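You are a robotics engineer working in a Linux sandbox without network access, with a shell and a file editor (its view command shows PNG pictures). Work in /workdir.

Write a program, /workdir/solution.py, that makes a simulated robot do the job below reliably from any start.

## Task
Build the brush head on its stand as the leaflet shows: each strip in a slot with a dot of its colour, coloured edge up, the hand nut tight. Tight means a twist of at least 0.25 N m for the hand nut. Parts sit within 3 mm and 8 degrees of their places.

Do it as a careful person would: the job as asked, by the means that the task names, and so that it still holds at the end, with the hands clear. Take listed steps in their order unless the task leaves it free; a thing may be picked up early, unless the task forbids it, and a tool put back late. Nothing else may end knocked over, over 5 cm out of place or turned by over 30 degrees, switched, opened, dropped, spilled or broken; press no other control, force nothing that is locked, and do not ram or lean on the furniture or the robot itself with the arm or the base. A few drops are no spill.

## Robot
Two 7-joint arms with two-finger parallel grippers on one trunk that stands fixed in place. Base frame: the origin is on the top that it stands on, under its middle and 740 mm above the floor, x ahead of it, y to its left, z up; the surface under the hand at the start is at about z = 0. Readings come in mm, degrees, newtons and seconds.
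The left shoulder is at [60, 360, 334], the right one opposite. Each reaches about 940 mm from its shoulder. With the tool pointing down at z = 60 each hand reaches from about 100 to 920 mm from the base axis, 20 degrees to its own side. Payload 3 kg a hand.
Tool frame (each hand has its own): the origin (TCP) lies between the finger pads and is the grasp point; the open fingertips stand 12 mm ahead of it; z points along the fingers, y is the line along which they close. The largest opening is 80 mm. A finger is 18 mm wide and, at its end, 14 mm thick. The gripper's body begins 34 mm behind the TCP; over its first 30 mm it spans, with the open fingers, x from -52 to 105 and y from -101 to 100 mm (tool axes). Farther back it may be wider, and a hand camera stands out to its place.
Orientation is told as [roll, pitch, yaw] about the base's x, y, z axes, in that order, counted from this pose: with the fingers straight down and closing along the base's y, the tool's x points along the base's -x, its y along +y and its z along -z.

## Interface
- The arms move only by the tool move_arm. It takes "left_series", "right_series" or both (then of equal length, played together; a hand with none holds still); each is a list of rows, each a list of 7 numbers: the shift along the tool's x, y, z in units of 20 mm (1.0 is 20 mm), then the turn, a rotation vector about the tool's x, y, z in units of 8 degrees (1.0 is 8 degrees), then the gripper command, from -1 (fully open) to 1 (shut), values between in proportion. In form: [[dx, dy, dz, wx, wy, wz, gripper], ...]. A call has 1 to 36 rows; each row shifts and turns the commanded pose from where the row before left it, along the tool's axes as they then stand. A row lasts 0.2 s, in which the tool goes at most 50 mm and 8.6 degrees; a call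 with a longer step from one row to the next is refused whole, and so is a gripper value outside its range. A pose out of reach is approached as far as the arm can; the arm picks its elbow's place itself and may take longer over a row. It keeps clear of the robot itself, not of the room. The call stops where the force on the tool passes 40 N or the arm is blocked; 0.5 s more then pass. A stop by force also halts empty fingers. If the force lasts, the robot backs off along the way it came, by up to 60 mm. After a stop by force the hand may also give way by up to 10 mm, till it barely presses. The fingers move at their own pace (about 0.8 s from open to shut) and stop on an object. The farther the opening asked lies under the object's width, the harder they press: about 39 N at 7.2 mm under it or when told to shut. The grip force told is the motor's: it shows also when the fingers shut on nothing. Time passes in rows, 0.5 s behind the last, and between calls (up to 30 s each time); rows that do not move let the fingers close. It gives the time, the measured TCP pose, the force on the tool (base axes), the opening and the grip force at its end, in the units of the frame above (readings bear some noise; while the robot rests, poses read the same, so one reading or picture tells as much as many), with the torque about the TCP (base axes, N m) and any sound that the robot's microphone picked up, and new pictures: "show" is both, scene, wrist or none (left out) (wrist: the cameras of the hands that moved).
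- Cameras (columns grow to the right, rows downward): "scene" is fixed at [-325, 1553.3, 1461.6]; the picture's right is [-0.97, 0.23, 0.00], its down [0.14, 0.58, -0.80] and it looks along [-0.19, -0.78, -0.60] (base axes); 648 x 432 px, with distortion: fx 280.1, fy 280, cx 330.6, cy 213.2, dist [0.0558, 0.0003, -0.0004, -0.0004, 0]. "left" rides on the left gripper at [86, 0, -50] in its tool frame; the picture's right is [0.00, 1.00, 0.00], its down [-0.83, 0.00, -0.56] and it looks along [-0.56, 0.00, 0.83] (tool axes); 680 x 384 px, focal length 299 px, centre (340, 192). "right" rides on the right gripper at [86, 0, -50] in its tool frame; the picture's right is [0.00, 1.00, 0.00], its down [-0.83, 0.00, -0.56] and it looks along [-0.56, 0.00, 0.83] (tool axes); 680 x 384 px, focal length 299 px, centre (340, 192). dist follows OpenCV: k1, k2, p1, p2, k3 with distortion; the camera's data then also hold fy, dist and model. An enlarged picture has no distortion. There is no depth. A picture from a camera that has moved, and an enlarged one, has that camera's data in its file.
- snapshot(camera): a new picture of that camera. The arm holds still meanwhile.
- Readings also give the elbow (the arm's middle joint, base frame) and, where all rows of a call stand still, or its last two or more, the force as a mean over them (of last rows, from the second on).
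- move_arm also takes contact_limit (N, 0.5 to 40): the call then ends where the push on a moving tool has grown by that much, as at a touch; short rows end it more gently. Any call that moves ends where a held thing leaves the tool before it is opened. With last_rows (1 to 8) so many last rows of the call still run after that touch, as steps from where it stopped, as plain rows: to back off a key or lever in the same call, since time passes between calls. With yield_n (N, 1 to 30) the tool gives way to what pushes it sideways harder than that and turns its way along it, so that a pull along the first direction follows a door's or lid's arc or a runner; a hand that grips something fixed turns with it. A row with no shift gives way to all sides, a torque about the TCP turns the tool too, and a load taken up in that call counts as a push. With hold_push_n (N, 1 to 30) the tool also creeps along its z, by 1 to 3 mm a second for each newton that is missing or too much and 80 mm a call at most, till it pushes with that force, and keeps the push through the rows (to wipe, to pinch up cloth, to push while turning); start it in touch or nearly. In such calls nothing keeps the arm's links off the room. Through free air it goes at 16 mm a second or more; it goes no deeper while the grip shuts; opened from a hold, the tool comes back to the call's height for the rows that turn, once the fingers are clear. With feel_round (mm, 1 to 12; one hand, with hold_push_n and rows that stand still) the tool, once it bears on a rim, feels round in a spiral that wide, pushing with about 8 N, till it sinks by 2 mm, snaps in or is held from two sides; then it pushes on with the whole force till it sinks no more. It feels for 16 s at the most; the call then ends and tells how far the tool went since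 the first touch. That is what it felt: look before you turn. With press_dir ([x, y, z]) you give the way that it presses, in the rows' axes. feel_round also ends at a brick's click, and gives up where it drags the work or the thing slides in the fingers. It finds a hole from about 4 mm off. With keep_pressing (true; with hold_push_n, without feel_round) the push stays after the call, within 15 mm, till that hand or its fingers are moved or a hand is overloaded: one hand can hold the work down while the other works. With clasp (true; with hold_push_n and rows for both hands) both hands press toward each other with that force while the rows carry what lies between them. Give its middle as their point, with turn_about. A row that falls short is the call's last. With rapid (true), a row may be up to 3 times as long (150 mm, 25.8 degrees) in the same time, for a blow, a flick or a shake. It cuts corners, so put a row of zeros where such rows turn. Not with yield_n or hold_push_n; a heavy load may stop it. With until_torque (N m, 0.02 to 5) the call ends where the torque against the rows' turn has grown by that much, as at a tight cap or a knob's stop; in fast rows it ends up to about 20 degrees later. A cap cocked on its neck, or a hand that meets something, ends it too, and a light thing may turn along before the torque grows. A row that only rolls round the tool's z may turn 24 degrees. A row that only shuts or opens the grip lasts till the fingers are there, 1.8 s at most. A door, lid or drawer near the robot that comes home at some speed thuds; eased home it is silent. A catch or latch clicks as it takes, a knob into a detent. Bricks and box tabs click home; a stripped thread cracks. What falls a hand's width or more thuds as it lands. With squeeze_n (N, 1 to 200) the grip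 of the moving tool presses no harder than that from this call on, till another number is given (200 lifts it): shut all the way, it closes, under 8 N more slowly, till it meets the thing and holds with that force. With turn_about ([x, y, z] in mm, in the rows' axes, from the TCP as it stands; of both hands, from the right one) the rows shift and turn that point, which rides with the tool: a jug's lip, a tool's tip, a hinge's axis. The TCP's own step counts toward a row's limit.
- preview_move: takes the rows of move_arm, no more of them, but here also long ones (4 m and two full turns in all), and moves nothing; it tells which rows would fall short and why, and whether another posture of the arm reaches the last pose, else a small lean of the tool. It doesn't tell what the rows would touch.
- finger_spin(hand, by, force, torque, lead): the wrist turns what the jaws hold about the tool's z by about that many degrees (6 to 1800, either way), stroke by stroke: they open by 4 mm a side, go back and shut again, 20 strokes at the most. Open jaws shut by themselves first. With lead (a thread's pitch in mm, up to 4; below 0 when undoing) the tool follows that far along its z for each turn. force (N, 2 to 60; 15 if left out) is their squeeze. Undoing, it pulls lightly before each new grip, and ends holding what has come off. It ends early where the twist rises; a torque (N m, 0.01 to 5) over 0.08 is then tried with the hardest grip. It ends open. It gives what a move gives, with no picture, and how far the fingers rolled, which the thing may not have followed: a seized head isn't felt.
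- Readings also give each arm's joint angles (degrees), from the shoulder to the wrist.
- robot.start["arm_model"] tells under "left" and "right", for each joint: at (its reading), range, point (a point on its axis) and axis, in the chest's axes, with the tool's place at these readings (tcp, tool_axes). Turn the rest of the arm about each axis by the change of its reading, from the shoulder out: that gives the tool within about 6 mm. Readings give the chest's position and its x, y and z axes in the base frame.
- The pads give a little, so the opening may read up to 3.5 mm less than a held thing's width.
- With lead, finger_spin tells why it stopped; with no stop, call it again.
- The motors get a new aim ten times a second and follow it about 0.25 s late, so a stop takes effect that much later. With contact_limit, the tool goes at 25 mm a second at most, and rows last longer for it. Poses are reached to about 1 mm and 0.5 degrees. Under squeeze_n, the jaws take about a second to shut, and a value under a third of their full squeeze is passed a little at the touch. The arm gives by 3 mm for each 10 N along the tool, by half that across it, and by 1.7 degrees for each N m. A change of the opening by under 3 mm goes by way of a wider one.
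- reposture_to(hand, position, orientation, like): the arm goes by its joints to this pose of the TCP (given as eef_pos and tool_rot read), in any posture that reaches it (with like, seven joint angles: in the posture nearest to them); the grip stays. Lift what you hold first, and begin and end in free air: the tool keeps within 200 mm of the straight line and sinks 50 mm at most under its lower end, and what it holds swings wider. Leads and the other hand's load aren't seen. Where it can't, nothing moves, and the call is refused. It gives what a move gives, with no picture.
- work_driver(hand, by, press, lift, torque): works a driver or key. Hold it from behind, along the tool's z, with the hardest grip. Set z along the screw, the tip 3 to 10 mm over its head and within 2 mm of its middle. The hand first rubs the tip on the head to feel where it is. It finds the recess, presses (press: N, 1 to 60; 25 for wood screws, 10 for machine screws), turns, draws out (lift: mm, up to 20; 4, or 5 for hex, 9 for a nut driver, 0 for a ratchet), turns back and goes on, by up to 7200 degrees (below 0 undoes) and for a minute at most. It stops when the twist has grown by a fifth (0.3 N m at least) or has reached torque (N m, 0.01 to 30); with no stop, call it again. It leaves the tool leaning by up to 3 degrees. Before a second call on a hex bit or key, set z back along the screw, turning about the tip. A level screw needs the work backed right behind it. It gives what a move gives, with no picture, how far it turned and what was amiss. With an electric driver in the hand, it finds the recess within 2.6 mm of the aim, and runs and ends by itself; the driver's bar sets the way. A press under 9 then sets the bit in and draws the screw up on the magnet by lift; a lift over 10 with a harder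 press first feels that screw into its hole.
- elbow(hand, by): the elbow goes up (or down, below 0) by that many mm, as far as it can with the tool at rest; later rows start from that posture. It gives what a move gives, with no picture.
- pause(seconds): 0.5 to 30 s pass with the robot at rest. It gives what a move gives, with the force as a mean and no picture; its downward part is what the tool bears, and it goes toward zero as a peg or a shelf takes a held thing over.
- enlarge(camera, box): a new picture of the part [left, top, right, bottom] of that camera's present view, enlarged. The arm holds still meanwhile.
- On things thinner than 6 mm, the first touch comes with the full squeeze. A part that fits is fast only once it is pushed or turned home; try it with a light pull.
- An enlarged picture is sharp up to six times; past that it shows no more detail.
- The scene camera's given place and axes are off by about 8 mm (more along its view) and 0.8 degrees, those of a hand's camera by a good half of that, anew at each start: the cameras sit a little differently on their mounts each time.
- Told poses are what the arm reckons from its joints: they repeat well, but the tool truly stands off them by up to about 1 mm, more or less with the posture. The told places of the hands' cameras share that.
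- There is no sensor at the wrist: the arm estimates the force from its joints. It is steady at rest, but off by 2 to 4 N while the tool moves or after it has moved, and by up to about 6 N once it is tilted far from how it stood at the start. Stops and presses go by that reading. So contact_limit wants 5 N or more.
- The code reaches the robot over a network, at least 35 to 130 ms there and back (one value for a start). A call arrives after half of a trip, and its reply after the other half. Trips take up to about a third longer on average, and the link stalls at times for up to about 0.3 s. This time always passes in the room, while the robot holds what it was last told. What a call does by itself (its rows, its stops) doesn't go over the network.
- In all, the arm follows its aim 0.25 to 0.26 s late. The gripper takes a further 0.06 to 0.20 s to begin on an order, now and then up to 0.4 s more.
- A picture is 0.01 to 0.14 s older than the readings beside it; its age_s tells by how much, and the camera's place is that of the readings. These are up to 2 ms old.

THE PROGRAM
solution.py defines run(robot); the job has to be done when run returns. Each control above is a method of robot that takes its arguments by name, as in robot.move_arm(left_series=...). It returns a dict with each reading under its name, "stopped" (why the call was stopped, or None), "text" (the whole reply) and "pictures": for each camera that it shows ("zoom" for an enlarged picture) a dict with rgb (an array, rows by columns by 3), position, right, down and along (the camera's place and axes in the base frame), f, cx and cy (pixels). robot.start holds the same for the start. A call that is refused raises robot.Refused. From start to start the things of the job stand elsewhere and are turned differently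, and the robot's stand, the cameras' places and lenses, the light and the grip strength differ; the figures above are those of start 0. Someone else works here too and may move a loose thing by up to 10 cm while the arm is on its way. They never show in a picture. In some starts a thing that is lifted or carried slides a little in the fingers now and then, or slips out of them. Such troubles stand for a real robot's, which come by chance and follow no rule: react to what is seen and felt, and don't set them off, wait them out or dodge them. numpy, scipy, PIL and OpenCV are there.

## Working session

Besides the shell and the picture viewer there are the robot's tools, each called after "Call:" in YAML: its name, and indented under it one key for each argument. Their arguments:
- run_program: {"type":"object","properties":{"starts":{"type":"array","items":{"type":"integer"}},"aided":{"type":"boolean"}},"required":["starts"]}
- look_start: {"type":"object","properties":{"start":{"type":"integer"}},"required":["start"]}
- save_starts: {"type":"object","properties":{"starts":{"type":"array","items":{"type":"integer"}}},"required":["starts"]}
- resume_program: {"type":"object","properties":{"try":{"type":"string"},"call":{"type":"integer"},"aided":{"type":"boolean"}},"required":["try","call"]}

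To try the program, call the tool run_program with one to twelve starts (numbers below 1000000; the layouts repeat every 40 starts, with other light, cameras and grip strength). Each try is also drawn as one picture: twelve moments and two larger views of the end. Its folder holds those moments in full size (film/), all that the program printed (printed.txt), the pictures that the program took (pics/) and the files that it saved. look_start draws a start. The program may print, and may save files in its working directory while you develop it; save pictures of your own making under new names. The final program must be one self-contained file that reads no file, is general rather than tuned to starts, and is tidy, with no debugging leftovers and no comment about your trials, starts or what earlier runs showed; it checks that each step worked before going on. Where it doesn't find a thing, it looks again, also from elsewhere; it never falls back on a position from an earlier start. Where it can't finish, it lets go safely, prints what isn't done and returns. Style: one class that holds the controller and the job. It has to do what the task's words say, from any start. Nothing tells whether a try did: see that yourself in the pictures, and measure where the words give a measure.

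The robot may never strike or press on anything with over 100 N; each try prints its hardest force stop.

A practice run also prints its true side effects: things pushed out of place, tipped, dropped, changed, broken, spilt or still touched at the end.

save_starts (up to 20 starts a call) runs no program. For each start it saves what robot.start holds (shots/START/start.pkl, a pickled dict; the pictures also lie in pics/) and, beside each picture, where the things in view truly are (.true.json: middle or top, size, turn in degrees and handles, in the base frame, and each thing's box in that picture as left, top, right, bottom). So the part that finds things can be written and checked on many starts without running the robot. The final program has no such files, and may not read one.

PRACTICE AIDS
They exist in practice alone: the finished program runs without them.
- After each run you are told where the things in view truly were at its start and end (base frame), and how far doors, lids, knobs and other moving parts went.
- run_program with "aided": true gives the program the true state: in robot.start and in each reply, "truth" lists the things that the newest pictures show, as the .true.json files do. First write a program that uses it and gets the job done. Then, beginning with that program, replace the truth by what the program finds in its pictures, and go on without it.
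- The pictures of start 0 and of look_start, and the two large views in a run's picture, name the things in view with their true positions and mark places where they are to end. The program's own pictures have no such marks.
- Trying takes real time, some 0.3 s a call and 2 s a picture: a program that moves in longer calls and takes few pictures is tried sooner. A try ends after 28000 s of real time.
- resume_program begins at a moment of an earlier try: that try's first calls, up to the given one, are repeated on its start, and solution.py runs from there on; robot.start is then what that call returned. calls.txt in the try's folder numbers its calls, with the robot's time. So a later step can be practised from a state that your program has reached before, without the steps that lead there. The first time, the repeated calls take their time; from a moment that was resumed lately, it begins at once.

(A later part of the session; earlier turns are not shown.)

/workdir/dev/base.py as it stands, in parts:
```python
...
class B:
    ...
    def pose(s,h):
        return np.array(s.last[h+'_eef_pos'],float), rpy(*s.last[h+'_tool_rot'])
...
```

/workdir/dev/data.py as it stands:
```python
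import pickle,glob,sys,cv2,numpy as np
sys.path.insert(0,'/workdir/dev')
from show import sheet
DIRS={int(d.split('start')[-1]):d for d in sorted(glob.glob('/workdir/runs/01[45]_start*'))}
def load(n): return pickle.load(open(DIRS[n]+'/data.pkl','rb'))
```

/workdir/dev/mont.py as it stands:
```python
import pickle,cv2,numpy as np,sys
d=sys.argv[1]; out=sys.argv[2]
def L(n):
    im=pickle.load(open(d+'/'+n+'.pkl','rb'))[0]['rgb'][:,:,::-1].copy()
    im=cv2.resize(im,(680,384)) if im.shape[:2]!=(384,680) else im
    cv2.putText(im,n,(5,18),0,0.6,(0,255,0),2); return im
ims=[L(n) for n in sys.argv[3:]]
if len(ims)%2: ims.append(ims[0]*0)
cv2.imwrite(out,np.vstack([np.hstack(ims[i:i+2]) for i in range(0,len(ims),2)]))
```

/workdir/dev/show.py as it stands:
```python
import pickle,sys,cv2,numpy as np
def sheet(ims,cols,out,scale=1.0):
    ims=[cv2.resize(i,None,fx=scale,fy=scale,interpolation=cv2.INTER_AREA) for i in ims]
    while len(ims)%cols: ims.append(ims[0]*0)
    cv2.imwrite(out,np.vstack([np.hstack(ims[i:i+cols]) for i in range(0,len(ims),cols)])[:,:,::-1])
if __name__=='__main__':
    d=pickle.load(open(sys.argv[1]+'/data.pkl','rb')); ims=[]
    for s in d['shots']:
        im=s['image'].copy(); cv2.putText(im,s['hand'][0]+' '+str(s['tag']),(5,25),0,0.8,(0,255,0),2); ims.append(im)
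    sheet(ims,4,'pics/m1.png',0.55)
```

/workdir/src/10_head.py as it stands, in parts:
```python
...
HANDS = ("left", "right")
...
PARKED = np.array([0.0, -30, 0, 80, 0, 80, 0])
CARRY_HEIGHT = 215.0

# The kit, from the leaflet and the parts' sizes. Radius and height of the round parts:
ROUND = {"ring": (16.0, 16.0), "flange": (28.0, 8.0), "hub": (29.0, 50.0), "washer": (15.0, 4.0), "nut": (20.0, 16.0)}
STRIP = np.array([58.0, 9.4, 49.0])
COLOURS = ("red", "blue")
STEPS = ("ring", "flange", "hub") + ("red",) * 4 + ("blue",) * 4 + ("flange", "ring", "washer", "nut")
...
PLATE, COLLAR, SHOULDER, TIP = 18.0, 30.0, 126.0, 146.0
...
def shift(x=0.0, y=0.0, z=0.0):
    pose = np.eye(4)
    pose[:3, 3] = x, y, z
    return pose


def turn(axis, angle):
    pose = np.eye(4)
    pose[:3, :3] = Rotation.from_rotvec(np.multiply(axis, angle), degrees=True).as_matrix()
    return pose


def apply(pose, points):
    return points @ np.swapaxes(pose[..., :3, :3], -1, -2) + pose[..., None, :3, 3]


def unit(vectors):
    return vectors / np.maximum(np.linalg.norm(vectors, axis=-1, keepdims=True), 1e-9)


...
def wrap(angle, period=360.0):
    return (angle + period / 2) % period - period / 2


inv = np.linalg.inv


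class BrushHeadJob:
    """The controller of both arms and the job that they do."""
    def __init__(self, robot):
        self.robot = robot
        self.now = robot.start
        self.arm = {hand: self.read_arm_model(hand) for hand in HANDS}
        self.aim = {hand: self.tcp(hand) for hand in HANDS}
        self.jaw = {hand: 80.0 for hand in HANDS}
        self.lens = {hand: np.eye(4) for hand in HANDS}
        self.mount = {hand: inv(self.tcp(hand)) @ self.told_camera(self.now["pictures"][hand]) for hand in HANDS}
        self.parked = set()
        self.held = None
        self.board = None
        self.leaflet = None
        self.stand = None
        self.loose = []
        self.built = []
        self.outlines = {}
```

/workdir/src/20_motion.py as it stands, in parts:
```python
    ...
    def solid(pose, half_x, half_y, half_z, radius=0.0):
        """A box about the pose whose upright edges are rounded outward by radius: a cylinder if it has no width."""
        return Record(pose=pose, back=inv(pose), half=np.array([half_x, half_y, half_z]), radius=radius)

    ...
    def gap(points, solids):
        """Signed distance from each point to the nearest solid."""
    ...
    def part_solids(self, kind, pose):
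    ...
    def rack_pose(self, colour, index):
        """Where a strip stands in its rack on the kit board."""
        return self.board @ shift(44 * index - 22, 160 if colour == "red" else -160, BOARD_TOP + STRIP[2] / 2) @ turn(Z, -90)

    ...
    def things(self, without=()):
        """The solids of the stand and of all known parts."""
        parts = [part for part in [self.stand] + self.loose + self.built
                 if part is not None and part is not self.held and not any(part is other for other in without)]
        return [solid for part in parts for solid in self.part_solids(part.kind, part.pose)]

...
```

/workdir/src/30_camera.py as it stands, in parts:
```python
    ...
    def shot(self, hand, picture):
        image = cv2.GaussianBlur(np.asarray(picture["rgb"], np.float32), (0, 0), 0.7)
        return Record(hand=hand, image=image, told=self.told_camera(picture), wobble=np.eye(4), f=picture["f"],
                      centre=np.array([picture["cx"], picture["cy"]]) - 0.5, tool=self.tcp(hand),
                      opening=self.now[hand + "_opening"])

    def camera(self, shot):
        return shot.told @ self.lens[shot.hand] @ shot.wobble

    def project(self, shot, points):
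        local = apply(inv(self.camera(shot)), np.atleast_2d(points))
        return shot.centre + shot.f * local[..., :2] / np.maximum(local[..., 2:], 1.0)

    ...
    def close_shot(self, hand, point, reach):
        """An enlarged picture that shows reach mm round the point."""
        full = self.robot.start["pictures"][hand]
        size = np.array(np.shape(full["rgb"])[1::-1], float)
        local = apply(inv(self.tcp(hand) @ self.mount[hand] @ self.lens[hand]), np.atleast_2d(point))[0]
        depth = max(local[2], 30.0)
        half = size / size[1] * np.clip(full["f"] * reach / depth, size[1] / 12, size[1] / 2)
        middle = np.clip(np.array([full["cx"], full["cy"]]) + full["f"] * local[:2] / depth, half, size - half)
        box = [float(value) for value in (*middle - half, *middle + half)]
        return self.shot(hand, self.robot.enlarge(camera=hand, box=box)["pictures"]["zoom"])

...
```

View /workdir/pics/m1.png

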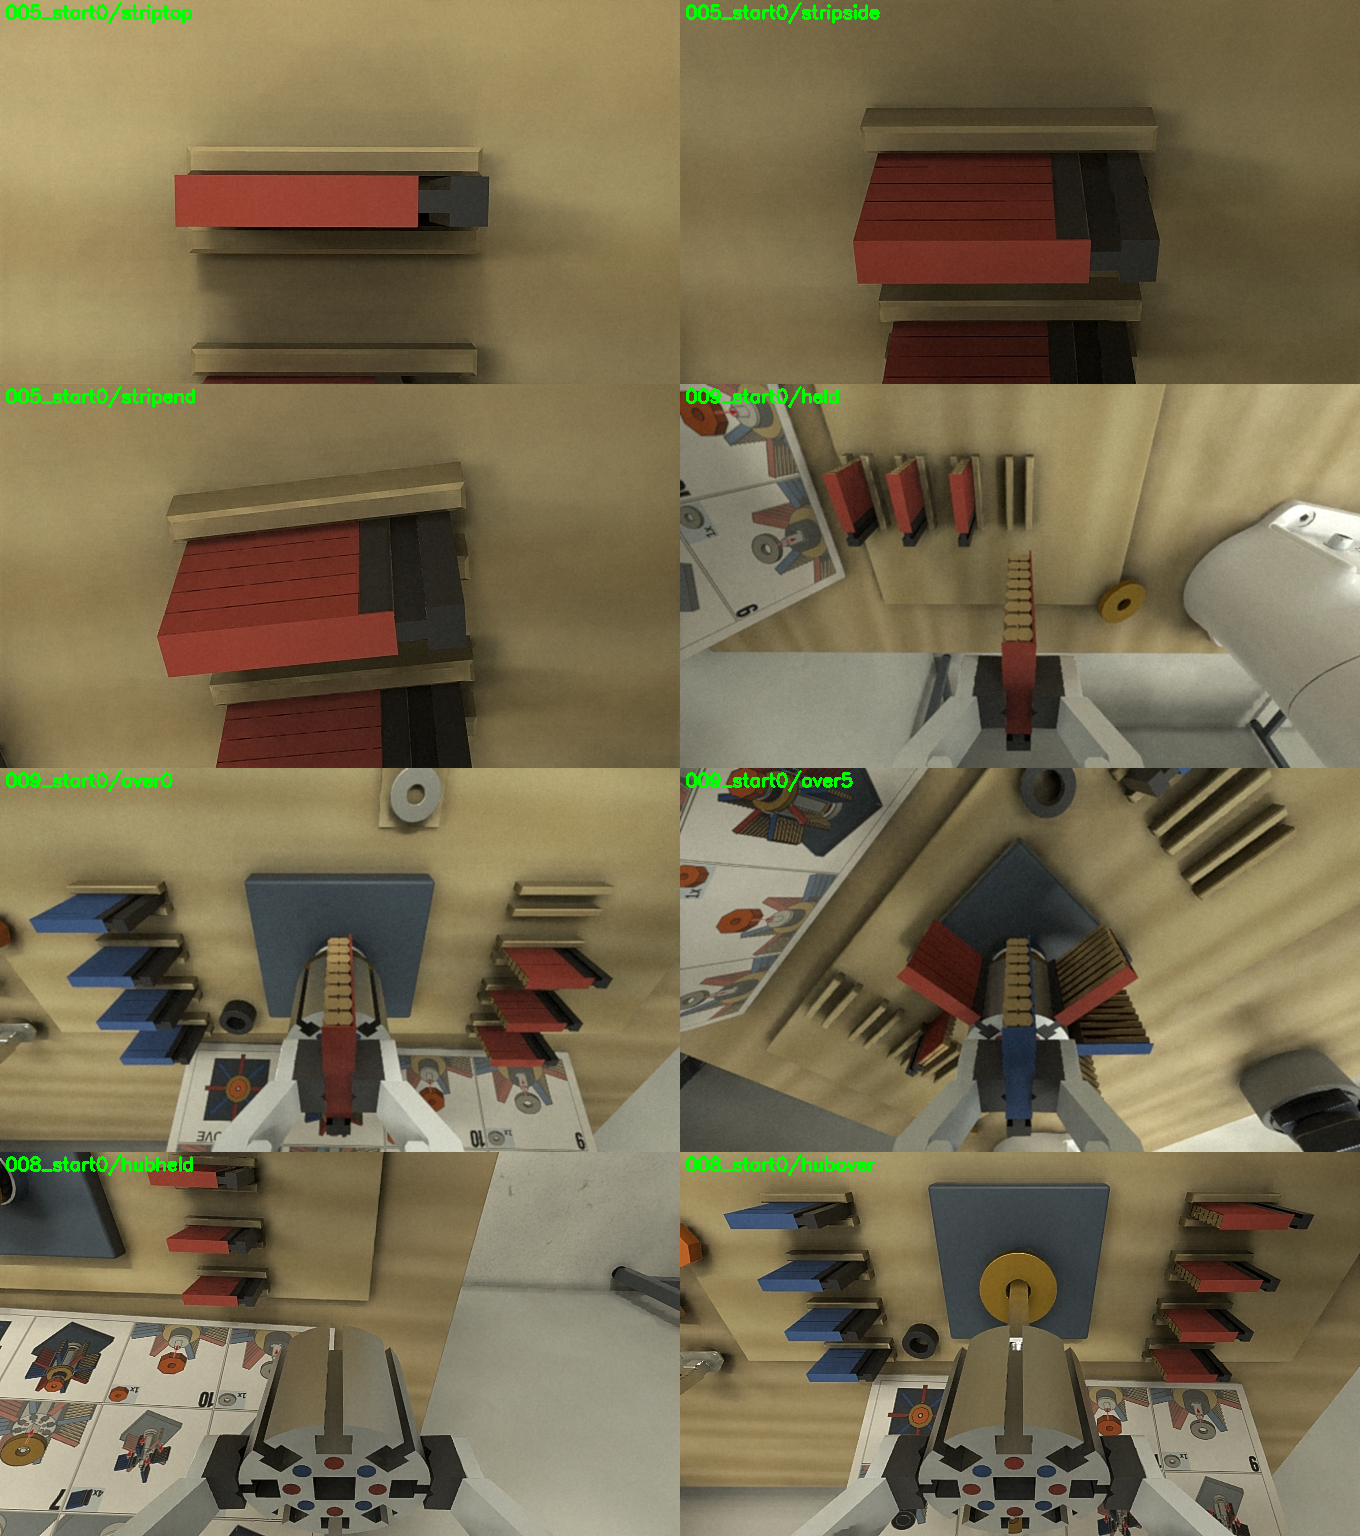

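```bash
cd /workdir; cat > src/40_fit.py <<'EOF'
    # ------------------------------------------------------------------ outlines of the things

    @staticmethod
    def edges(starts, ends, first, second, spacing, smooth=False):
        """Samples along straight edges: point, direction, the normals of both faces, and 1 if only a silhouette."""
        rows = []
        for start, end, one, other in zip(*np.broadcast_arrays(*np.atleast_2d(starts, ends, first, second))):
            count = max(1, round(np.linalg.norm(end - start) / spacing))
            rows += [[*start + (end - start) * (k + 0.5) / count, *unit(end - start), *one, *other, smooth]
                     for k in range(count)]
        return np.array(rows)

    @staticmethod
    def polygon(radius, sides):
        """The corners of a regular polygon whose sides touch the circle, one of them on the x axis."""
        angles = (np.arange(sides) + 0.5) * 2 * np.pi / sides
        return radius / np.cos(np.pi / sides) * np.column_stack([np.cos(angles), np.sin(angles), 0 * angles])

    def loop(self, corners, face, spacing):
        """An outline that lies in a face, such as the rim of a hole."""
        return self.edges(corners, np.roll(corners, -1, 0), face, face, spacing)

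    def prism(self, corners, low, high, spacing, underside=True):
        following = np.roll(corners, -1, 0)
        sides = unit(np.cross(following - corners, Z))
        rows = [self.edges(corners + high * Z, following + high * Z, Z, sides, spacing),
                self.edges(corners + low * Z, corners + high * Z, np.roll(sides, 1, 0), sides, spacing, len(corners) > 8)]
        if underside:
            rows.append(self.edges(corners + low * Z, following + low * Z, -Z, sides, spacing))
        return np.vstack(rows)

    @staticmethod
    def turned(rows, count):
        """The samples repeated evenly round the z axis."""
        turns = [turn(Z, 360 * k / count)[:3, :3] for k in range(count)]
        return np.vstack([np.column_stack([(rows[:, :12].reshape(-1, 3) @ one.T).reshape(-1, 12), rows[:, 12]]) for one in turns])

    def hub_outline(self):
        radius, top = ROUND["hub"][0], ROUND["hub"][1] / 2 * Z
        slot = np.array([[28.9, 2.45, 0], [25.0, 2.45, 0], [24.6, 4.85, 0], [17.0, 4.85, 0]]) + top
        slot = np.vstack([slot, slot[::-1] * [1, -1, 1]])
        body = self.prism(self.polygon(radius, 40), -top[2], top[2], 6)
        body = body[(np.abs(wrap(np.degrees(np.arctan2(body[:, 1], body[:, 0])), 45)) > 3) | (body[:, 12] > 0)]
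        lips = self.edges(slot[[0, -1]], slot[[0, -1]] - 2 * top, X, X, 8)
        sector = np.vstack([self.edges(slot[:-1], slot[1:], Z, Z, 3), lips,
                            self.loop(self.polygon(2.75, 8) + DOT_RADIUS * X + top, Z, 3)])
        return np.vstack([body, self.turned(sector, 8), self.loop(self.polygon(6.3, 4) + top, Z, 3)])

    def strip_outline(self):
        length, width, height = STRIP / 2
        colour = np.array([[length, width, 0], [COLOUR_END, width, 0], [COLOUR_END, -width, 0], [length, -width, 0]])
        head = np.array([[HEAD_END, width, 0], [-length, width, 0], [-length, -width, 0], [HEAD_END, -width, 0]])
        top, sides = height * Z, np.array([Y, -X, -Y, X])
        return np.vstack([self.edges(colour[::2] + top, colour[1::2] + top, Z, sides[::2], 3),
                          self.edges(colour[1::2] + top, colour[[2, 0]] + top, Z, [Z, X], 1.5),
                          self.edges(head[:3] + top, head[1:] + top, Z, sides[:3], 2.5),
                          self.edges(colour[[0, 3]] + top, colour[[0, 3]] - top / 2, X, sides[::2], 6),
                          self.edges(head[1:3] + top, head[1:3] - top / 2, -X, sides[::2], 6)])

    def stand_outline(self):
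        rounding, rows = 3.0, []
        for angle in np.radians(np.arange(15, 180, 30)):
            normals = [np.sin(a) * X + np.cos(a) * Z for a in (angle - np.pi / 12, angle + np.pi / 12)]
            middle = (65 - rounding) * X + (PLATE - rounding if angle < np.pi / 2 else rounding) * Z
            middle = middle + rounding * unit(sum(normals))
            rows.append(self.edges(middle - 60 * Y, middle + 60 * Y, *normals, 8, True))
        return np.vstack([self.turned(np.vstack(rows), 4), self.prism(self.polygon(22, 36), PLATE, COLLAR, 6, False),
                          self.spindle_outline()])

    def spindle_outline(self):
        return np.vstack([self.prism(self.polygon(6, 4), COLLAR, SHOULDER, 4, False),
                          self.prism(self.polygon(5, 24), SHOULDER, TIP - 1, 2, False),
                          self.loop(self.polygon(4.1, 16) + TIP * Z, Z, 2)])

    def outline(self, kind):
        if kind not in self.outlines:
            if kind in COLOURS:
                rows = self.strip_outline()
            elif kind in ("hub", "stand"):
                rows = self.hub_outline() if kind == "hub" else self.stand_outline()
            else:
                radius, height = ROUND[kind]
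                corners = self.polygon(radius * np.cos(np.pi / 8), 8) if kind == "nut" else self.polygon(radius, 40)
                rows = np.vstack([self.prism(corners, -height / 2, height / 2, 3)]
                                 + [self.loop(self.polygon(BORE[kind], 24) + height / 2 * face, face, 3) for face in (Z, -Z)])
            self.outlines[kind] = rows
        return self.outlines[kind]

    # ------------------------------------------------------------------ fitting outlines to pictures

    def facing(self, shot, kind, pose):
        """The samples of an outline that are turned to the camera."""
        rows = self.outline(kind)
        sight = unit((inv(pose) @ self.camera(shot))[:3, 3] - rows[:, :3])
        one, other = (rows[:, 6:9] * sight).sum(1), (rows[:, 9:12] * sight).sum(1)
        shown = np.where(rows[:, 12] > 0, one * other < 0, np.maximum(one, other) > 0.12)
        return rows[shown & (np.abs((rows[:, 3:6] * sight).sum(1)) < 0.97)]

    def finger_solids(self, shot):
        blocks = ((3, 9, 7, 7, 9), (-14, 10, 13, 7, 9), (-30, 11, 20, 7, 9))
        return [self.solid(shot.tool @ shift(0, side * (shot.opening / 2 + out), z), half_x, half_y, half_z)
                for side in (1, -1) for z, half_x, out, half_y, half_z in blocks]

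    def in_view(self, shot, points, screens):
        """Which points lie in the picture with none of the solids before them."""
        pixels, eye = self.project(shot, points), self.camera(shot)[:3, 3]
        shown = ((pixels > 4) & (pixels < np.array(shot.image.shape[1::-1]) - 5)).all(1)
        rays = points[shown, None] + unit(eye - points[shown])[:, None] * np.arange(3, 150, 3.0)[:, None]
        if shown.any():
            near = [solid for solid in screens if self.gap(rays[::4, ::3], [solid]).min() < 25]
            shown[shown] = self.gap(rays, near).min(1) > -0.4
        ahead = apply(inv(self.camera(shot)), points)
        on_hand = apply(inv(shot.tool), eye + unit(points - eye)[:, None] * np.arange(50, 135, 3.0)[:, None])
        fingers = self.gap(apply(shot.tool, on_hand), self.finger_solids(shot)) < 0.6
        before = np.arange(50, 135, 3.0) < np.linalg.norm(ahead, axis=1)[:, None] - 2
        return shown & (ahead[:, 2] > 20) & ~(fingers & before).any(1)

    def visible(self, shot, part):
        rows = self.facing(shot, part.kind, part.pose)
        screens = self.things(without=[part] if part.kind != "stand" else [])
        if self.held is not None and self.held is not part and self.held.hand == shot.hand:
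            screens += self.part_solids(self.held.kind, shot.tool @ self.held.in_hand)
        return rows[self.in_view(shot, apply(part.pose, rows[:, :3]), screens)]

    def trace(self, shot, pose, rows):
        """The samples' pixels, their unit normals in the picture, and the pixels to a mm."""
        points = apply(pose, rows[:, :3])
        pixels = self.project(shot, points)
        along = unit(self.project(shot, points + rows[:, 3:6] @ pose[:3, :3].T) - pixels)
        return pixels, along[:, ::-1] * [1, -1], shot.f / np.linalg.norm(pose[:3, 3] - self.camera(shot)[:3, 3])

    def match(self, shot, part, rows, reach):
        """The picture's nearest clear edge within reach mm of each sample."""
        pixels, normals, scale = self.trace(shot, part.pose, rows)
        span = max(reach * scale, 2.0)
        offsets = np.arange(-np.ceil(span) - 2, np.ceil(span) + 2.1, 1.0)
        beside = np.linspace(-1, 1, 5)[:, None, None, None] * np.clip(0.7 * scale, 0.7, 4) * normals[:, None, ::-1] * [1, -1]
        grid = (pixels[:, None] + offsets[:, None] * normals[:, None] + beside).astype(np.float32)
        profile = np.mean([cv2.remap(shot.image, *np.moveaxis(layer, -1, 0), cv2.INTER_CUBIC, borderMode=cv2.BORDER_REPLICATE)
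                           for layer in grid], 0)
        slope = np.linalg.norm(profile[:, 2:] - profile[:, :-2], axis=2)
        before, here, after = slope[:, :-2], slope[:, 1:-1], slope[:, 2:]
        contrast = here / (profile[:, 2:-2].mean(2) + 40)
        merit = np.sqrt(np.minimum(contrast, 0.6)) * np.exp(-(offsets[2:-2] / span) ** 2)
        merit *= (here >= before) & (here > after) & (contrast > 0.05)
        best = np.arange(len(rows)), merit.argmax(1)
        offset = offsets[2:-2][best[1]] + 0.5 * (before - after)[best] / np.minimum((before - 2 * here + after)[best], -1e-6)
        found = merit[best] > 0
        return Record(shot=shot, part=part, points=rows[found, :3], normals=normals[found], scale=scale, span=span,
                      pixels=(pixels + offset[:, None] * normals)[found], count=len(rows),
                      strength=np.minimum(contrast[best][found] / 0.15, 1))

    def misfit(self, match):
        """How far, in pixels, each matched sample lies from its edge."""
        return ((self.project(match.shot, apply(match.part.pose, match.points)) - match.pixels) * match.normals).sum(1)

    def adjust(self, matches, unknowns):
        """One robust Gauss-Newton step of the unknown poses, each held by its prior."""
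        place = {id(unknown): slice(6 * i, 6 * i + 6) for i, unknown in enumerate(unknowns)}
        weights = np.concatenate([np.concatenate([u.sigma[:3], np.radians(u.sigma[3:])]) ** -2.0 for u in unknowns])
        drifts = [inv(unknown.prior) @ unknown.pose for unknown in unknowns]
        normal = np.diag(weights)
        slope = weights * np.concatenate([[*d[:3, 3], *Rotation.from_matrix(d[:3, :3]).as_rotvec()] for d in drifts])
        for match in matches:
            shot, relative = match.shot, inv(self.camera(match.shot)) @ match.part.pose
            local, error = apply(relative, match.points), self.misfit(match)
            pull = shot.f / local[:, 2:] * np.column_stack([match.normals, -(match.normals * local[:, :2]).sum(1) / local[:, 2]])
            own = pull @ relative[:3, :3]
            seen = -np.hstack([pull, np.cross(local, pull)])
            blocks = [(place.get(id(unknown)), block) for unknown, block in (
                (match.part, np.hstack([own, np.cross(match.points, own)])), (shot.wobble, seen), (self.lens[shot.hand], seen))]
            noise = np.hypot(0.25, 0.08 * match.scale) * np.sqrt(max(1, len(error) / 25))
            weight = match.strength / (1 + (error / (0.3 * match.span)) ** 2) ** 2 / noise ** 2
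            for rows, one in (block for block in blocks if block[0]):
                slope[rows] += one.T @ (weight * error)
                for columns, other in (block for block in blocks if block[0]):
                    normal[rows, columns] += one.T @ (weight[:, None] * other)
        for unknown, step in zip(unknowns, np.linalg.solve(normal, -slope).reshape(-1, 6)):
            unknown.pose = unknown.pose @ shift(*step[:3]) @ turn(step[3:], np.degrees(1))

    def fit(self, shots, parts, reaches, also=()):
        """Moves the parts (and also the other unknowns) till their outlines lie on the pictures' edges.

        Each part gets the share of its visible outline that was found.
        """
        for reach in reaches:
            seen = [(shot, part, self.visible(shot, part)) for shot in shots for part in parts]
            matches = [self.match(shot, part, rows, reach) for shot, part, rows in seen if len(rows) >= 12]
            for _ in range(3):
                self.adjust(matches, [*parts, *also])
        for part in parts:
            own = [match for match in matches if match.part is part]
            found = sum(match.strength[np.abs(self.misfit(match)) < 0.7 + 0.25 * match.scale].sum() for match in own)
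            part.seen = sum(match.count for match in own)
            part.share = found / max(part.seen, 1)
EOF
python3 - <<'EOF'
import re
p='/workdir/src/10_head.py'; s=open(p).read()
s=s.replace('''STRIP = np.array([58.0, 9.4, 49.0])
''','''BORE = {"ring": 9.0, "flange": 9.0, "washer": 5.3, "nut": 5.2}
DOT_RADIUS = 13.1
STRIP = np.array([58.0, 9.4, 49.0])
COLOUR_END, HEAD_END = -15.8, -21.8
''')
s=s.replace('''inv = np.linalg.inv
''','''def estimate(pose, sigma, kind=None):
    """An uncertain pose, with the spread of its shifts and turns along its own axes."""
    return Record(kind=kind, pose=pose, prior=pose, sigma=np.array(sigma, float), share=0.0, seen=0)


inv = np.linalg.inv
''')
s=s.replace("self.lens = {hand: np.eye(4) for hand in HANDS}","self.lens = {hand: estimate(np.eye(4), (5, 5, 5, 0.8, 0.8, 0.8)) for hand in HANDS}")
open(p,'w').write(s)
p='/workdir/src/30_camera.py'; s=open(p).read()
s=s.replace("wobble=np.eye(4), f=","wobble=estimate(np.eye(4), WOBBLE), f=")
s=s.replace("return shot.told @ self.lens[shot.hand] @ shot.wobble","return shot.told @ self.lens[shot.hand].pose @ shot.wobble.pose")
s=s.replace("@ self.mount[hand] @ self.lens[hand])","@ self.mount[hand] @ self.lens[hand].pose)")
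open(p,'w').write(s)
p='/workdir/src/10_head.py'; s=open(p).read()
s=s.replace("CARRY_HEIGHT = 215.0\n","CARRY_HEIGHT = 215.0\nWOBBLE = (0.3, 0.3, 0.3, 0.04, 0.04, 0.04)\n")
open(p,'w').write(s)
EOF
cat > dev/lib.py <<'EOF'
import glob,sys,pickle,time
sys.path.insert(0,'/workdir/dev')
from data import *
_src='\n'.join(open(f).read() for f in sorted(glob.glob('/workdir/src/*.py')))
open('/tmp/_sol.py','w').write(_src)
exec(compile(_src,'/tmp/_sol.py','exec'))
np.set_printoptions(precision=2,suppress=True,linewidth=170)
KIND={'end flange':'flange','hand nut':'nut','slotted hub':'hub','spacer ring':'ring','thick washer':'washer','red brush strip':'red','blue brush strip':'blue','dressing stand':'stand'}
def job(d):
    j=BrushHeadJob(Record(start=d['start']))
    shots=[];last=None
    for s in d['shots']:
        r=Record(**s); r.raw=s['image']; r.image=cv2.GaussianBlur(s['image'].astype(np.float32),(0,0),0.7)
        r.wobble=last.wobble if last is not None and np.allclose(last.told,r.told,atol=0.02) else estimate(np.eye(4),WOBBLE)
        shots.append(r); last=r
    return j,shots
def true(d,kind): return [t for t in d['truth'] if KIND.get(t['name'])==kind]
def overlay(j,shot,parts,k=2,gain=1.0,all=False):
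    im=cv2.resize(np.clip(shot.image*gain,0,255).astype(np.uint8),None,fx=k,fy=k,interpolation=cv2.INTER_CUBIC)
    for p in parts:
        rows=j.facing(shot,p.kind,p.pose) if all else j.visible(shot,p)
        if not len(rows): continue
        px,n,sc=j.trace(shot,p.pose,rows); px=(px+0.5)*k-0.5; t=n[:,::-1]*[1,-1]*max(1,0.4*sc*k)
        for a,b in zip(px-t,px+t): cv2.line(im,tuple(np.round(a*16).astype(int)),tuple(np.round(b*16).astype(int)),(0,255,0),1,cv2.LINE_AA,4)
    return im
def vec(p): return np.array([*p[:3,3],*Rotation.from_matrix(p[:3,:3]).as_rotvec(degrees=True)])
EOF
cat > dev/t_cal.py <<'EOF'
from lib import *
def cal(n,verbose=True):
    d=load(n); j,shots=job(d); S=true(d,'stand')[0]['centre']
    j.stand=estimate(shift(S[0]+3,S[1]-2,12),(20,20,0.2,0.05,0.05,3),'stand'); j.board=shift(S[0]-25,S[1])
    j.loose=[estimate(j.rack_pose(c,i),(3,2,0.3,0.7,0.3,1),c) for c in COLOURS for i in range(4)]
    use=[s for s in shots if isinstance(s.tag,str)]
    also=list(j.lens.values())+list({id(s.wobble):s.wobble for s in use}.values())
    t=time.time()
    j.fit(use,[j.stand],(14,8,4,2),also)
    a=[vec(j.lens[h].pose) for h in HANDS]
    j.fit(use,[j.stand]+j.loose,(2,1,0.7),also)
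    if verbose:
        print(n,'%.1fs'%(time.time()-t),'stand',vec(j.stand.pose)-[S[0],S[1],12,0,0,0],'%.2f'%j.stand.share,'strips',np.mean([vec(inv(p.prior)@p.pose) for p in j.loose],0),'%.2f'%np.mean([p.share for p in j.loose]))
        for h,b in zip(HANDS,a): print('   ',h,vec(j.lens[h].pose),vec(j.lens[h].pose)-b,np.std([vec(s.wobble.pose) for s in use if s.hand==h],0))
    return d,j,shots
if __name__=='__main__':
    for n in map(int,sys.argv[1:]): d,j,shots=cal(n)
    s=[s for s in shots if s.tag in('standzoom','cal2')]
    sheet([overlay(j,x,[j.stand]+j.loose,gain=1.3) for x in s[:2]],1,'/workdir/pics/m1.png')
EOF
cd dev; python3 t_cal.py 4 5 2
```

```text
4 1.6s stand [ 0.89  0.08 -0.4   0.03 -0.    0.34] 0.78 strips [ 0.2   0.59  0.09  0.41 -0.17  0.35] 0.75
    left [ 0.08  5.16  5.13  0.25  0.21 -0.03] [-0.65  0.35 -0.02  0.08  0.07  0.09] [0.29 0.39 0.33 0.03 0.04 0.02]
    right [ 0.95 -3.16 -9.09  0.42  0.47 -0.24] [ 2.26 -2.21 -0.95 -0.25 -0.31  0.11] [0.73 0.76 0.47 0.05 0.05 0.05]
5 1.6s stand [ 0.64 -0.47 -0.6   0.06 -0.02 -0.18] 0.79 strips [ 0.65  0.5   0.16 -0.3   0.05 -0.02] 0.84
    left [ 1.65 -4.44  0.53  0.08 -0.03 -0.02] [ 0.88 -4.08  0.35 -0.68 -0.16  0.1 ] [0.25 0.72 0.14 0.05 0.03 0.06]
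    right [ 1.77  0.03  5.08  0.12 -0.21  0.08] [ 2.08 -1.22  0.46 -0.18 -0.32 -0.2 ] [0.33 0.39 0.33 0.04 0.05 0.06]
2 1.6s stand [ 0.08 -0.06 -0.29  0.03  0.03  0.05] 0.79 strips [ 0.31  0.44  0.1   0.64 -0.13  0.22] 0.85
    left [ 3.58  3.72 -0.61  0.45 -0.16  0.13] [ 0.35  0.1  -0.27  0.02 -0.05  0.17] [0.2  0.32 0.1  0.02 0.04 0.02]
    right [ 2.64  0.13  2.85 -0.29  0.31  0.13] [ 2.09  0.13 -0.45  0.03 -0.22  0.17] [0.2  0.25 0.22 0.03 0.04 0.08]
```

View /workdir/pics/m1.png

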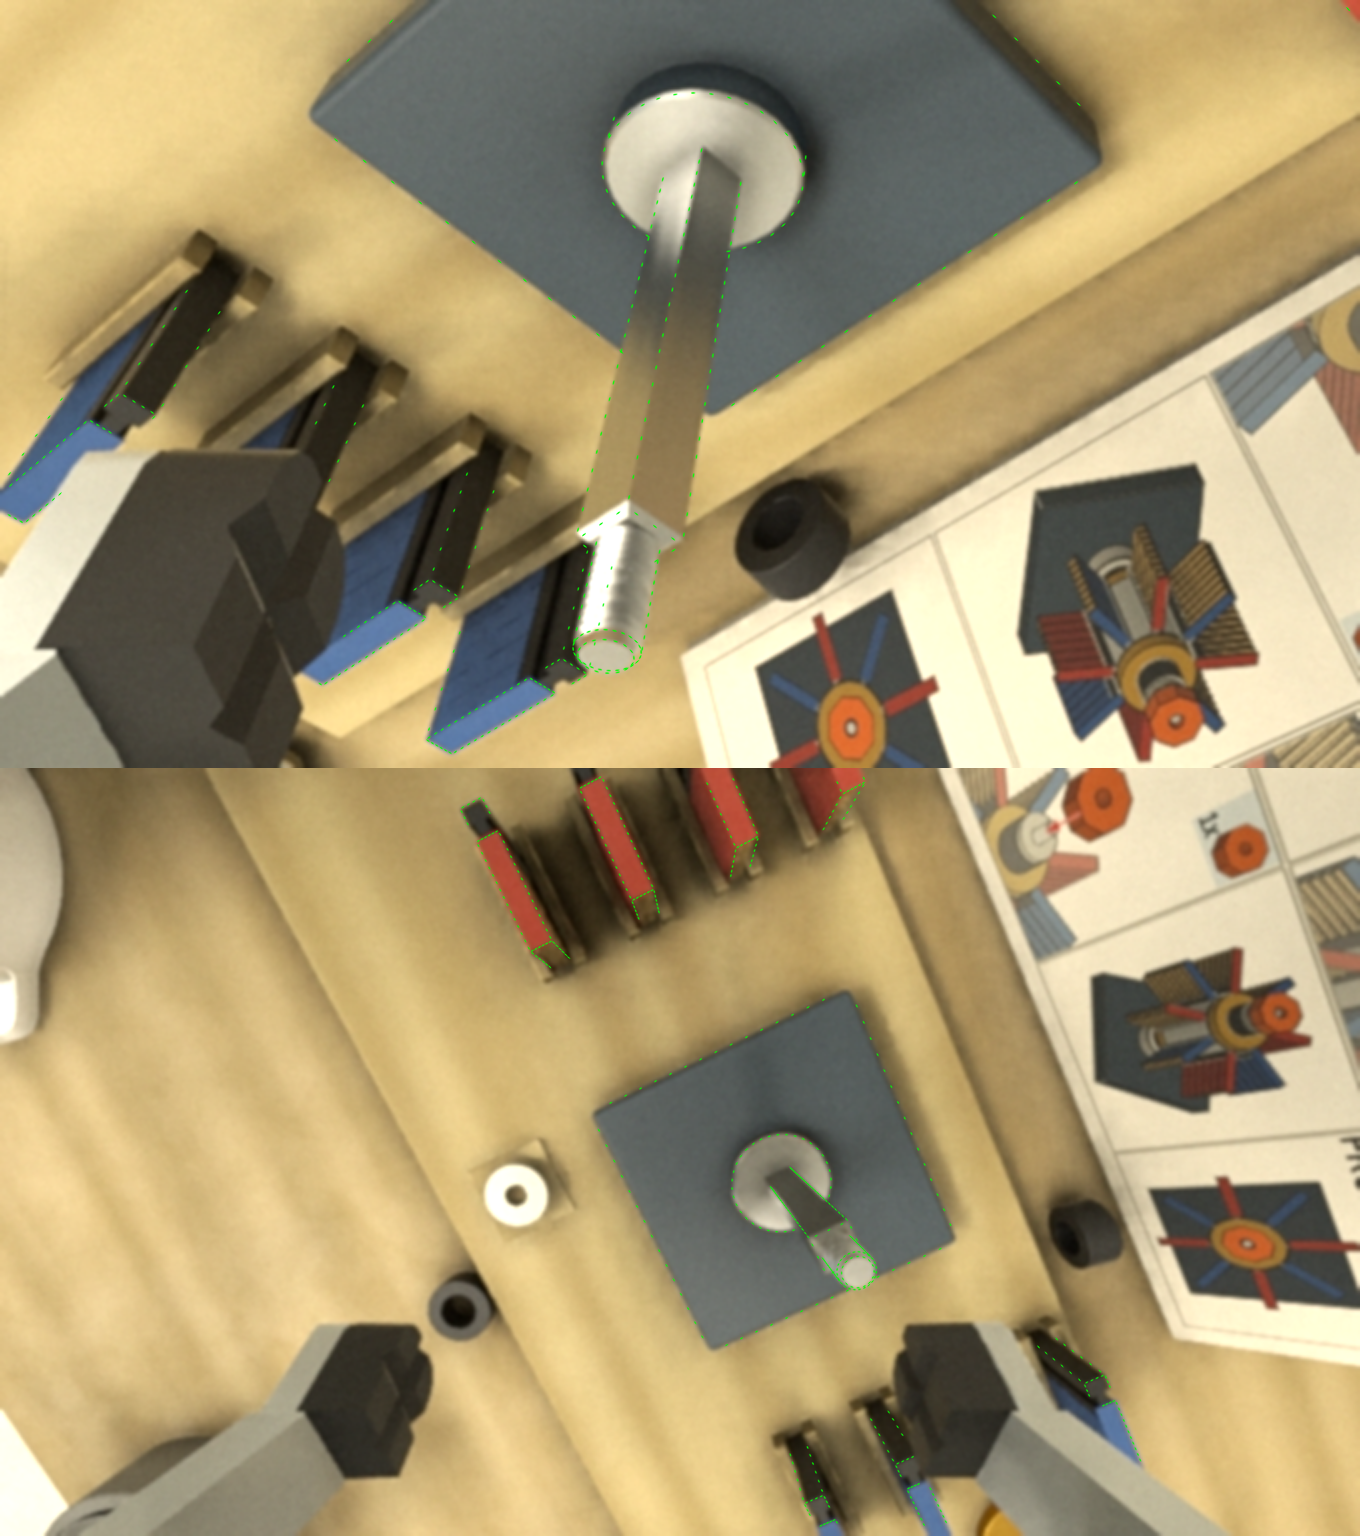

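```bash
cd /workdir/dev; cat > t_res.py <<'EOF'
from t_cal import *
from collections import defaultdict
def collect(j,shots,parts,G,keyf,dirs,reach=1.0):
    for s in shots:
        for p in parts:
            rows=j.visible(s,p)
            if len(rows)<12: continue
            m=j.match(s,p,rows,reach); e=j.misfit(m)
            full={tuple(np.round(r[:3],3)):r for r in rows}
            for pt,n,ee,st in zip(m.points,m.normals,e,m.strength):
                r=full[tuple(np.round(pt,3))]
                D=dirs(r); a=j.project(s,apply(p.pose,pt[None]+np.vstack([0*X,*D])))
                G[keyf(p,r)].append([*((a[1:]-a[0])@n)/m.scale,-ee/m.scale,st*min(m.scale,3)**2])
def report(G):
    for k in sorted(G):
        a=np.array(G[k]); 
        if len(a)<60: continue
        A,b,w0=a[:,:-2],a[:,-2],a[:,-1]; x=np.zeros(A.shape[1])
        for _ in range(8):
            w=w0/(1+((A@x-b)/0.4)**2); x=np.linalg.solve(A.T@(w[:,None]*A)+1*np.eye(len(x)),A.T@(w*b))
        print(k,len(a),x,'mad %.2f'%np.median(np.abs(A@x-b)))
def outward(r):
    side=np.cross(r[3:6],Z)
    if abs(r[5])>0.5: return unit(r[:3]*[1,1,0]) if r[12] or 1 else 0
    return side*np.sign(side@r[:3])
if __name__=='__main__':
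    G=defaultdict(list)
    for n in sorted(DIRS):
        d,j,shots=cal(n,False); use=[s for s in shots if isinstance(s.tag,str)]
        collect(j,use,[j.stand],G,lambda p,r:('stand',round(r[2]) if abs(r[5])<.5 else -1,round(abs(outward(r)@r[:3]),1)),lambda r:[outward(r),Z])
        collect(j,use,j.loose,G,lambda p,r:('strip',round(r[2]) if abs(r[5])<.5 else -1,'x%.1f'%r[0] if abs(r[3])<.5 else 'y%.1f %d'%(r[1],r[0]>-16),round(r[1],1) if abs(r[5])>.5 else 0),lambda r:[X,Y] if abs(r[5])>.5 else [X if abs(r[3])<.5 else Y,Z])
    report(G)
EOF
python3 t_res.py
```

```text
('stand', -1, np.float64(5.0)) 4092 [-0.07  0.  ] mad 0.51
('stand', -1, np.float64(8.5)) 11926 [ 0.01 -0.  ] mad 0.20
('stand', -1, np.float64(22.1)) 705 [-0.34  0.  ] mad 0.43
('stand', 1, np.float64(64.1)) 65 [-0.12  0.05] mad 0.12
('stand', 2, np.float64(64.9)) 4221 [0.11 0.23] mad 0.15
('stand', 16, np.float64(64.9)) 6166 [ 0.14 -0.06] mad 0.13
('stand', 17, np.float64(64.1)) 2078 [ 0.25 -0.41] mad 0.11
('stand', 30, np.float64(22.0)) 7334 [-0.14 -1.47] mad 0.30
('stand', 126, np.float64(6.0)) 1917 [ 0.12 -1.07] mad 0.51
('stand', 145, np.float64(5.0)) 5095 [-0.14 -0.05] mad 0.70
('stand', 146, np.float64(4.1)) 3401 [-0.01  0.13] mad 0.40
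('strip', -1, 'x-29.0', np.float64(-4.7)) 5796 [0.2  0.18] mad 0.39
('strip', -1, 'x-29.0', np.float64(4.7)) 3432 [ 0.18 -0.13] mad 0.41
('strip', -1, 'x29.0', np.float64(-4.7)) 5813 [-0.    0.22] mad 0.27
('strip', -1, 'x29.0', np.float64(4.7)) 3359 [-1.25 -0.31] mad 0.58
('strip', 24, 'x-15.8', 0) 7860 [-0.15  0.26] mad 0.18
('strip', 24, 'x-29.0', 0) 5192 [ 0.2 -0.2] mad 0.21
('strip', 24, 'x29.0', 0) 7414 [-0.01 -0.02] mad 0.15
('strip', 24, 'y-4.7 0', 0) 3786 [ 0.09 -0.17] mad 0.34
('strip', 24, 'y-4.7 1', 0) 18740 [-0.07  0.13] mad 0.15
('strip', 24, 'y4.7 0', 0) 3843 [-0.11 -0.26] mad 0.19
('strip', 24, 'y4.7 1', 0) 18986 [ 0.09 -0.06] mad 0.18
```

```bash
cd /workdir/runs; python3 ../dev/mont.py . ../pics/m1.png 005_start0/spinside 005_start0/spinside2 005_start0/spintop 011_start0/tip 011_start0/tip2 005_start0/hubtop 008_start0/ringheld 008_start0/flover; python3 -c "
import pickle
a=pickle.load(open('005_start0/spinside.pkl','rb')); print(type(a),len(a),{k:(v if k!='rgb' else v.shape) for k,v in a[0].items()}, str(a[1])[:600])"
```

```text
<class 'tuple'> 2 {'position': array([195.2,  93.9, 242.5]), 'right': array([-0.0089,  1.    ,  0.0027]), 'down': array([3.572e-01, 6.000e-04, 9.341e-01]), 'along': array([ 0.9341,  0.0093, -0.3572]), 'f': 1096.8, 'cx': 340.0, 'cy': 411.3, 'age_s': 0.052, 'rgb': (384, 680, 3)} {'stopped': None, 'text': 't: 31.9\nleft_eef_pos: [294.4, 95.0, 249.6]\nleft_tool_rot: [0.2, -34.8, 0.3]\nleft_force: [-0.3, 3.0, -1.5]\nleft_mean force: [-0.06, 3.02, -1.66]\nleft_ft_torque: [-0.14, -0.04, 0.09]\nleft_opening: 80.0\nleft_gripper_force: 0.1\nleft_joint angles: [-0.7, -85.5, 80.6, 167.3, 71.0, 53.8, 15.3]\nleft_elbow: [-253.0, 275.1, 372.0]\nright_eef_pos: [300.1, -298.7, 379.8]\nright_tool_rot: [0.0, 0.0, 0.1]\nright_force: [-0.8, -0.5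, 1.2]\nright_mean force: [-0.84, -0.51, 1.44]\nright_ft_torque: [0.14, -0.26, 0.06]\nright_opening: 80.0\nright_gripper_force: 0.0\nright_joint
```

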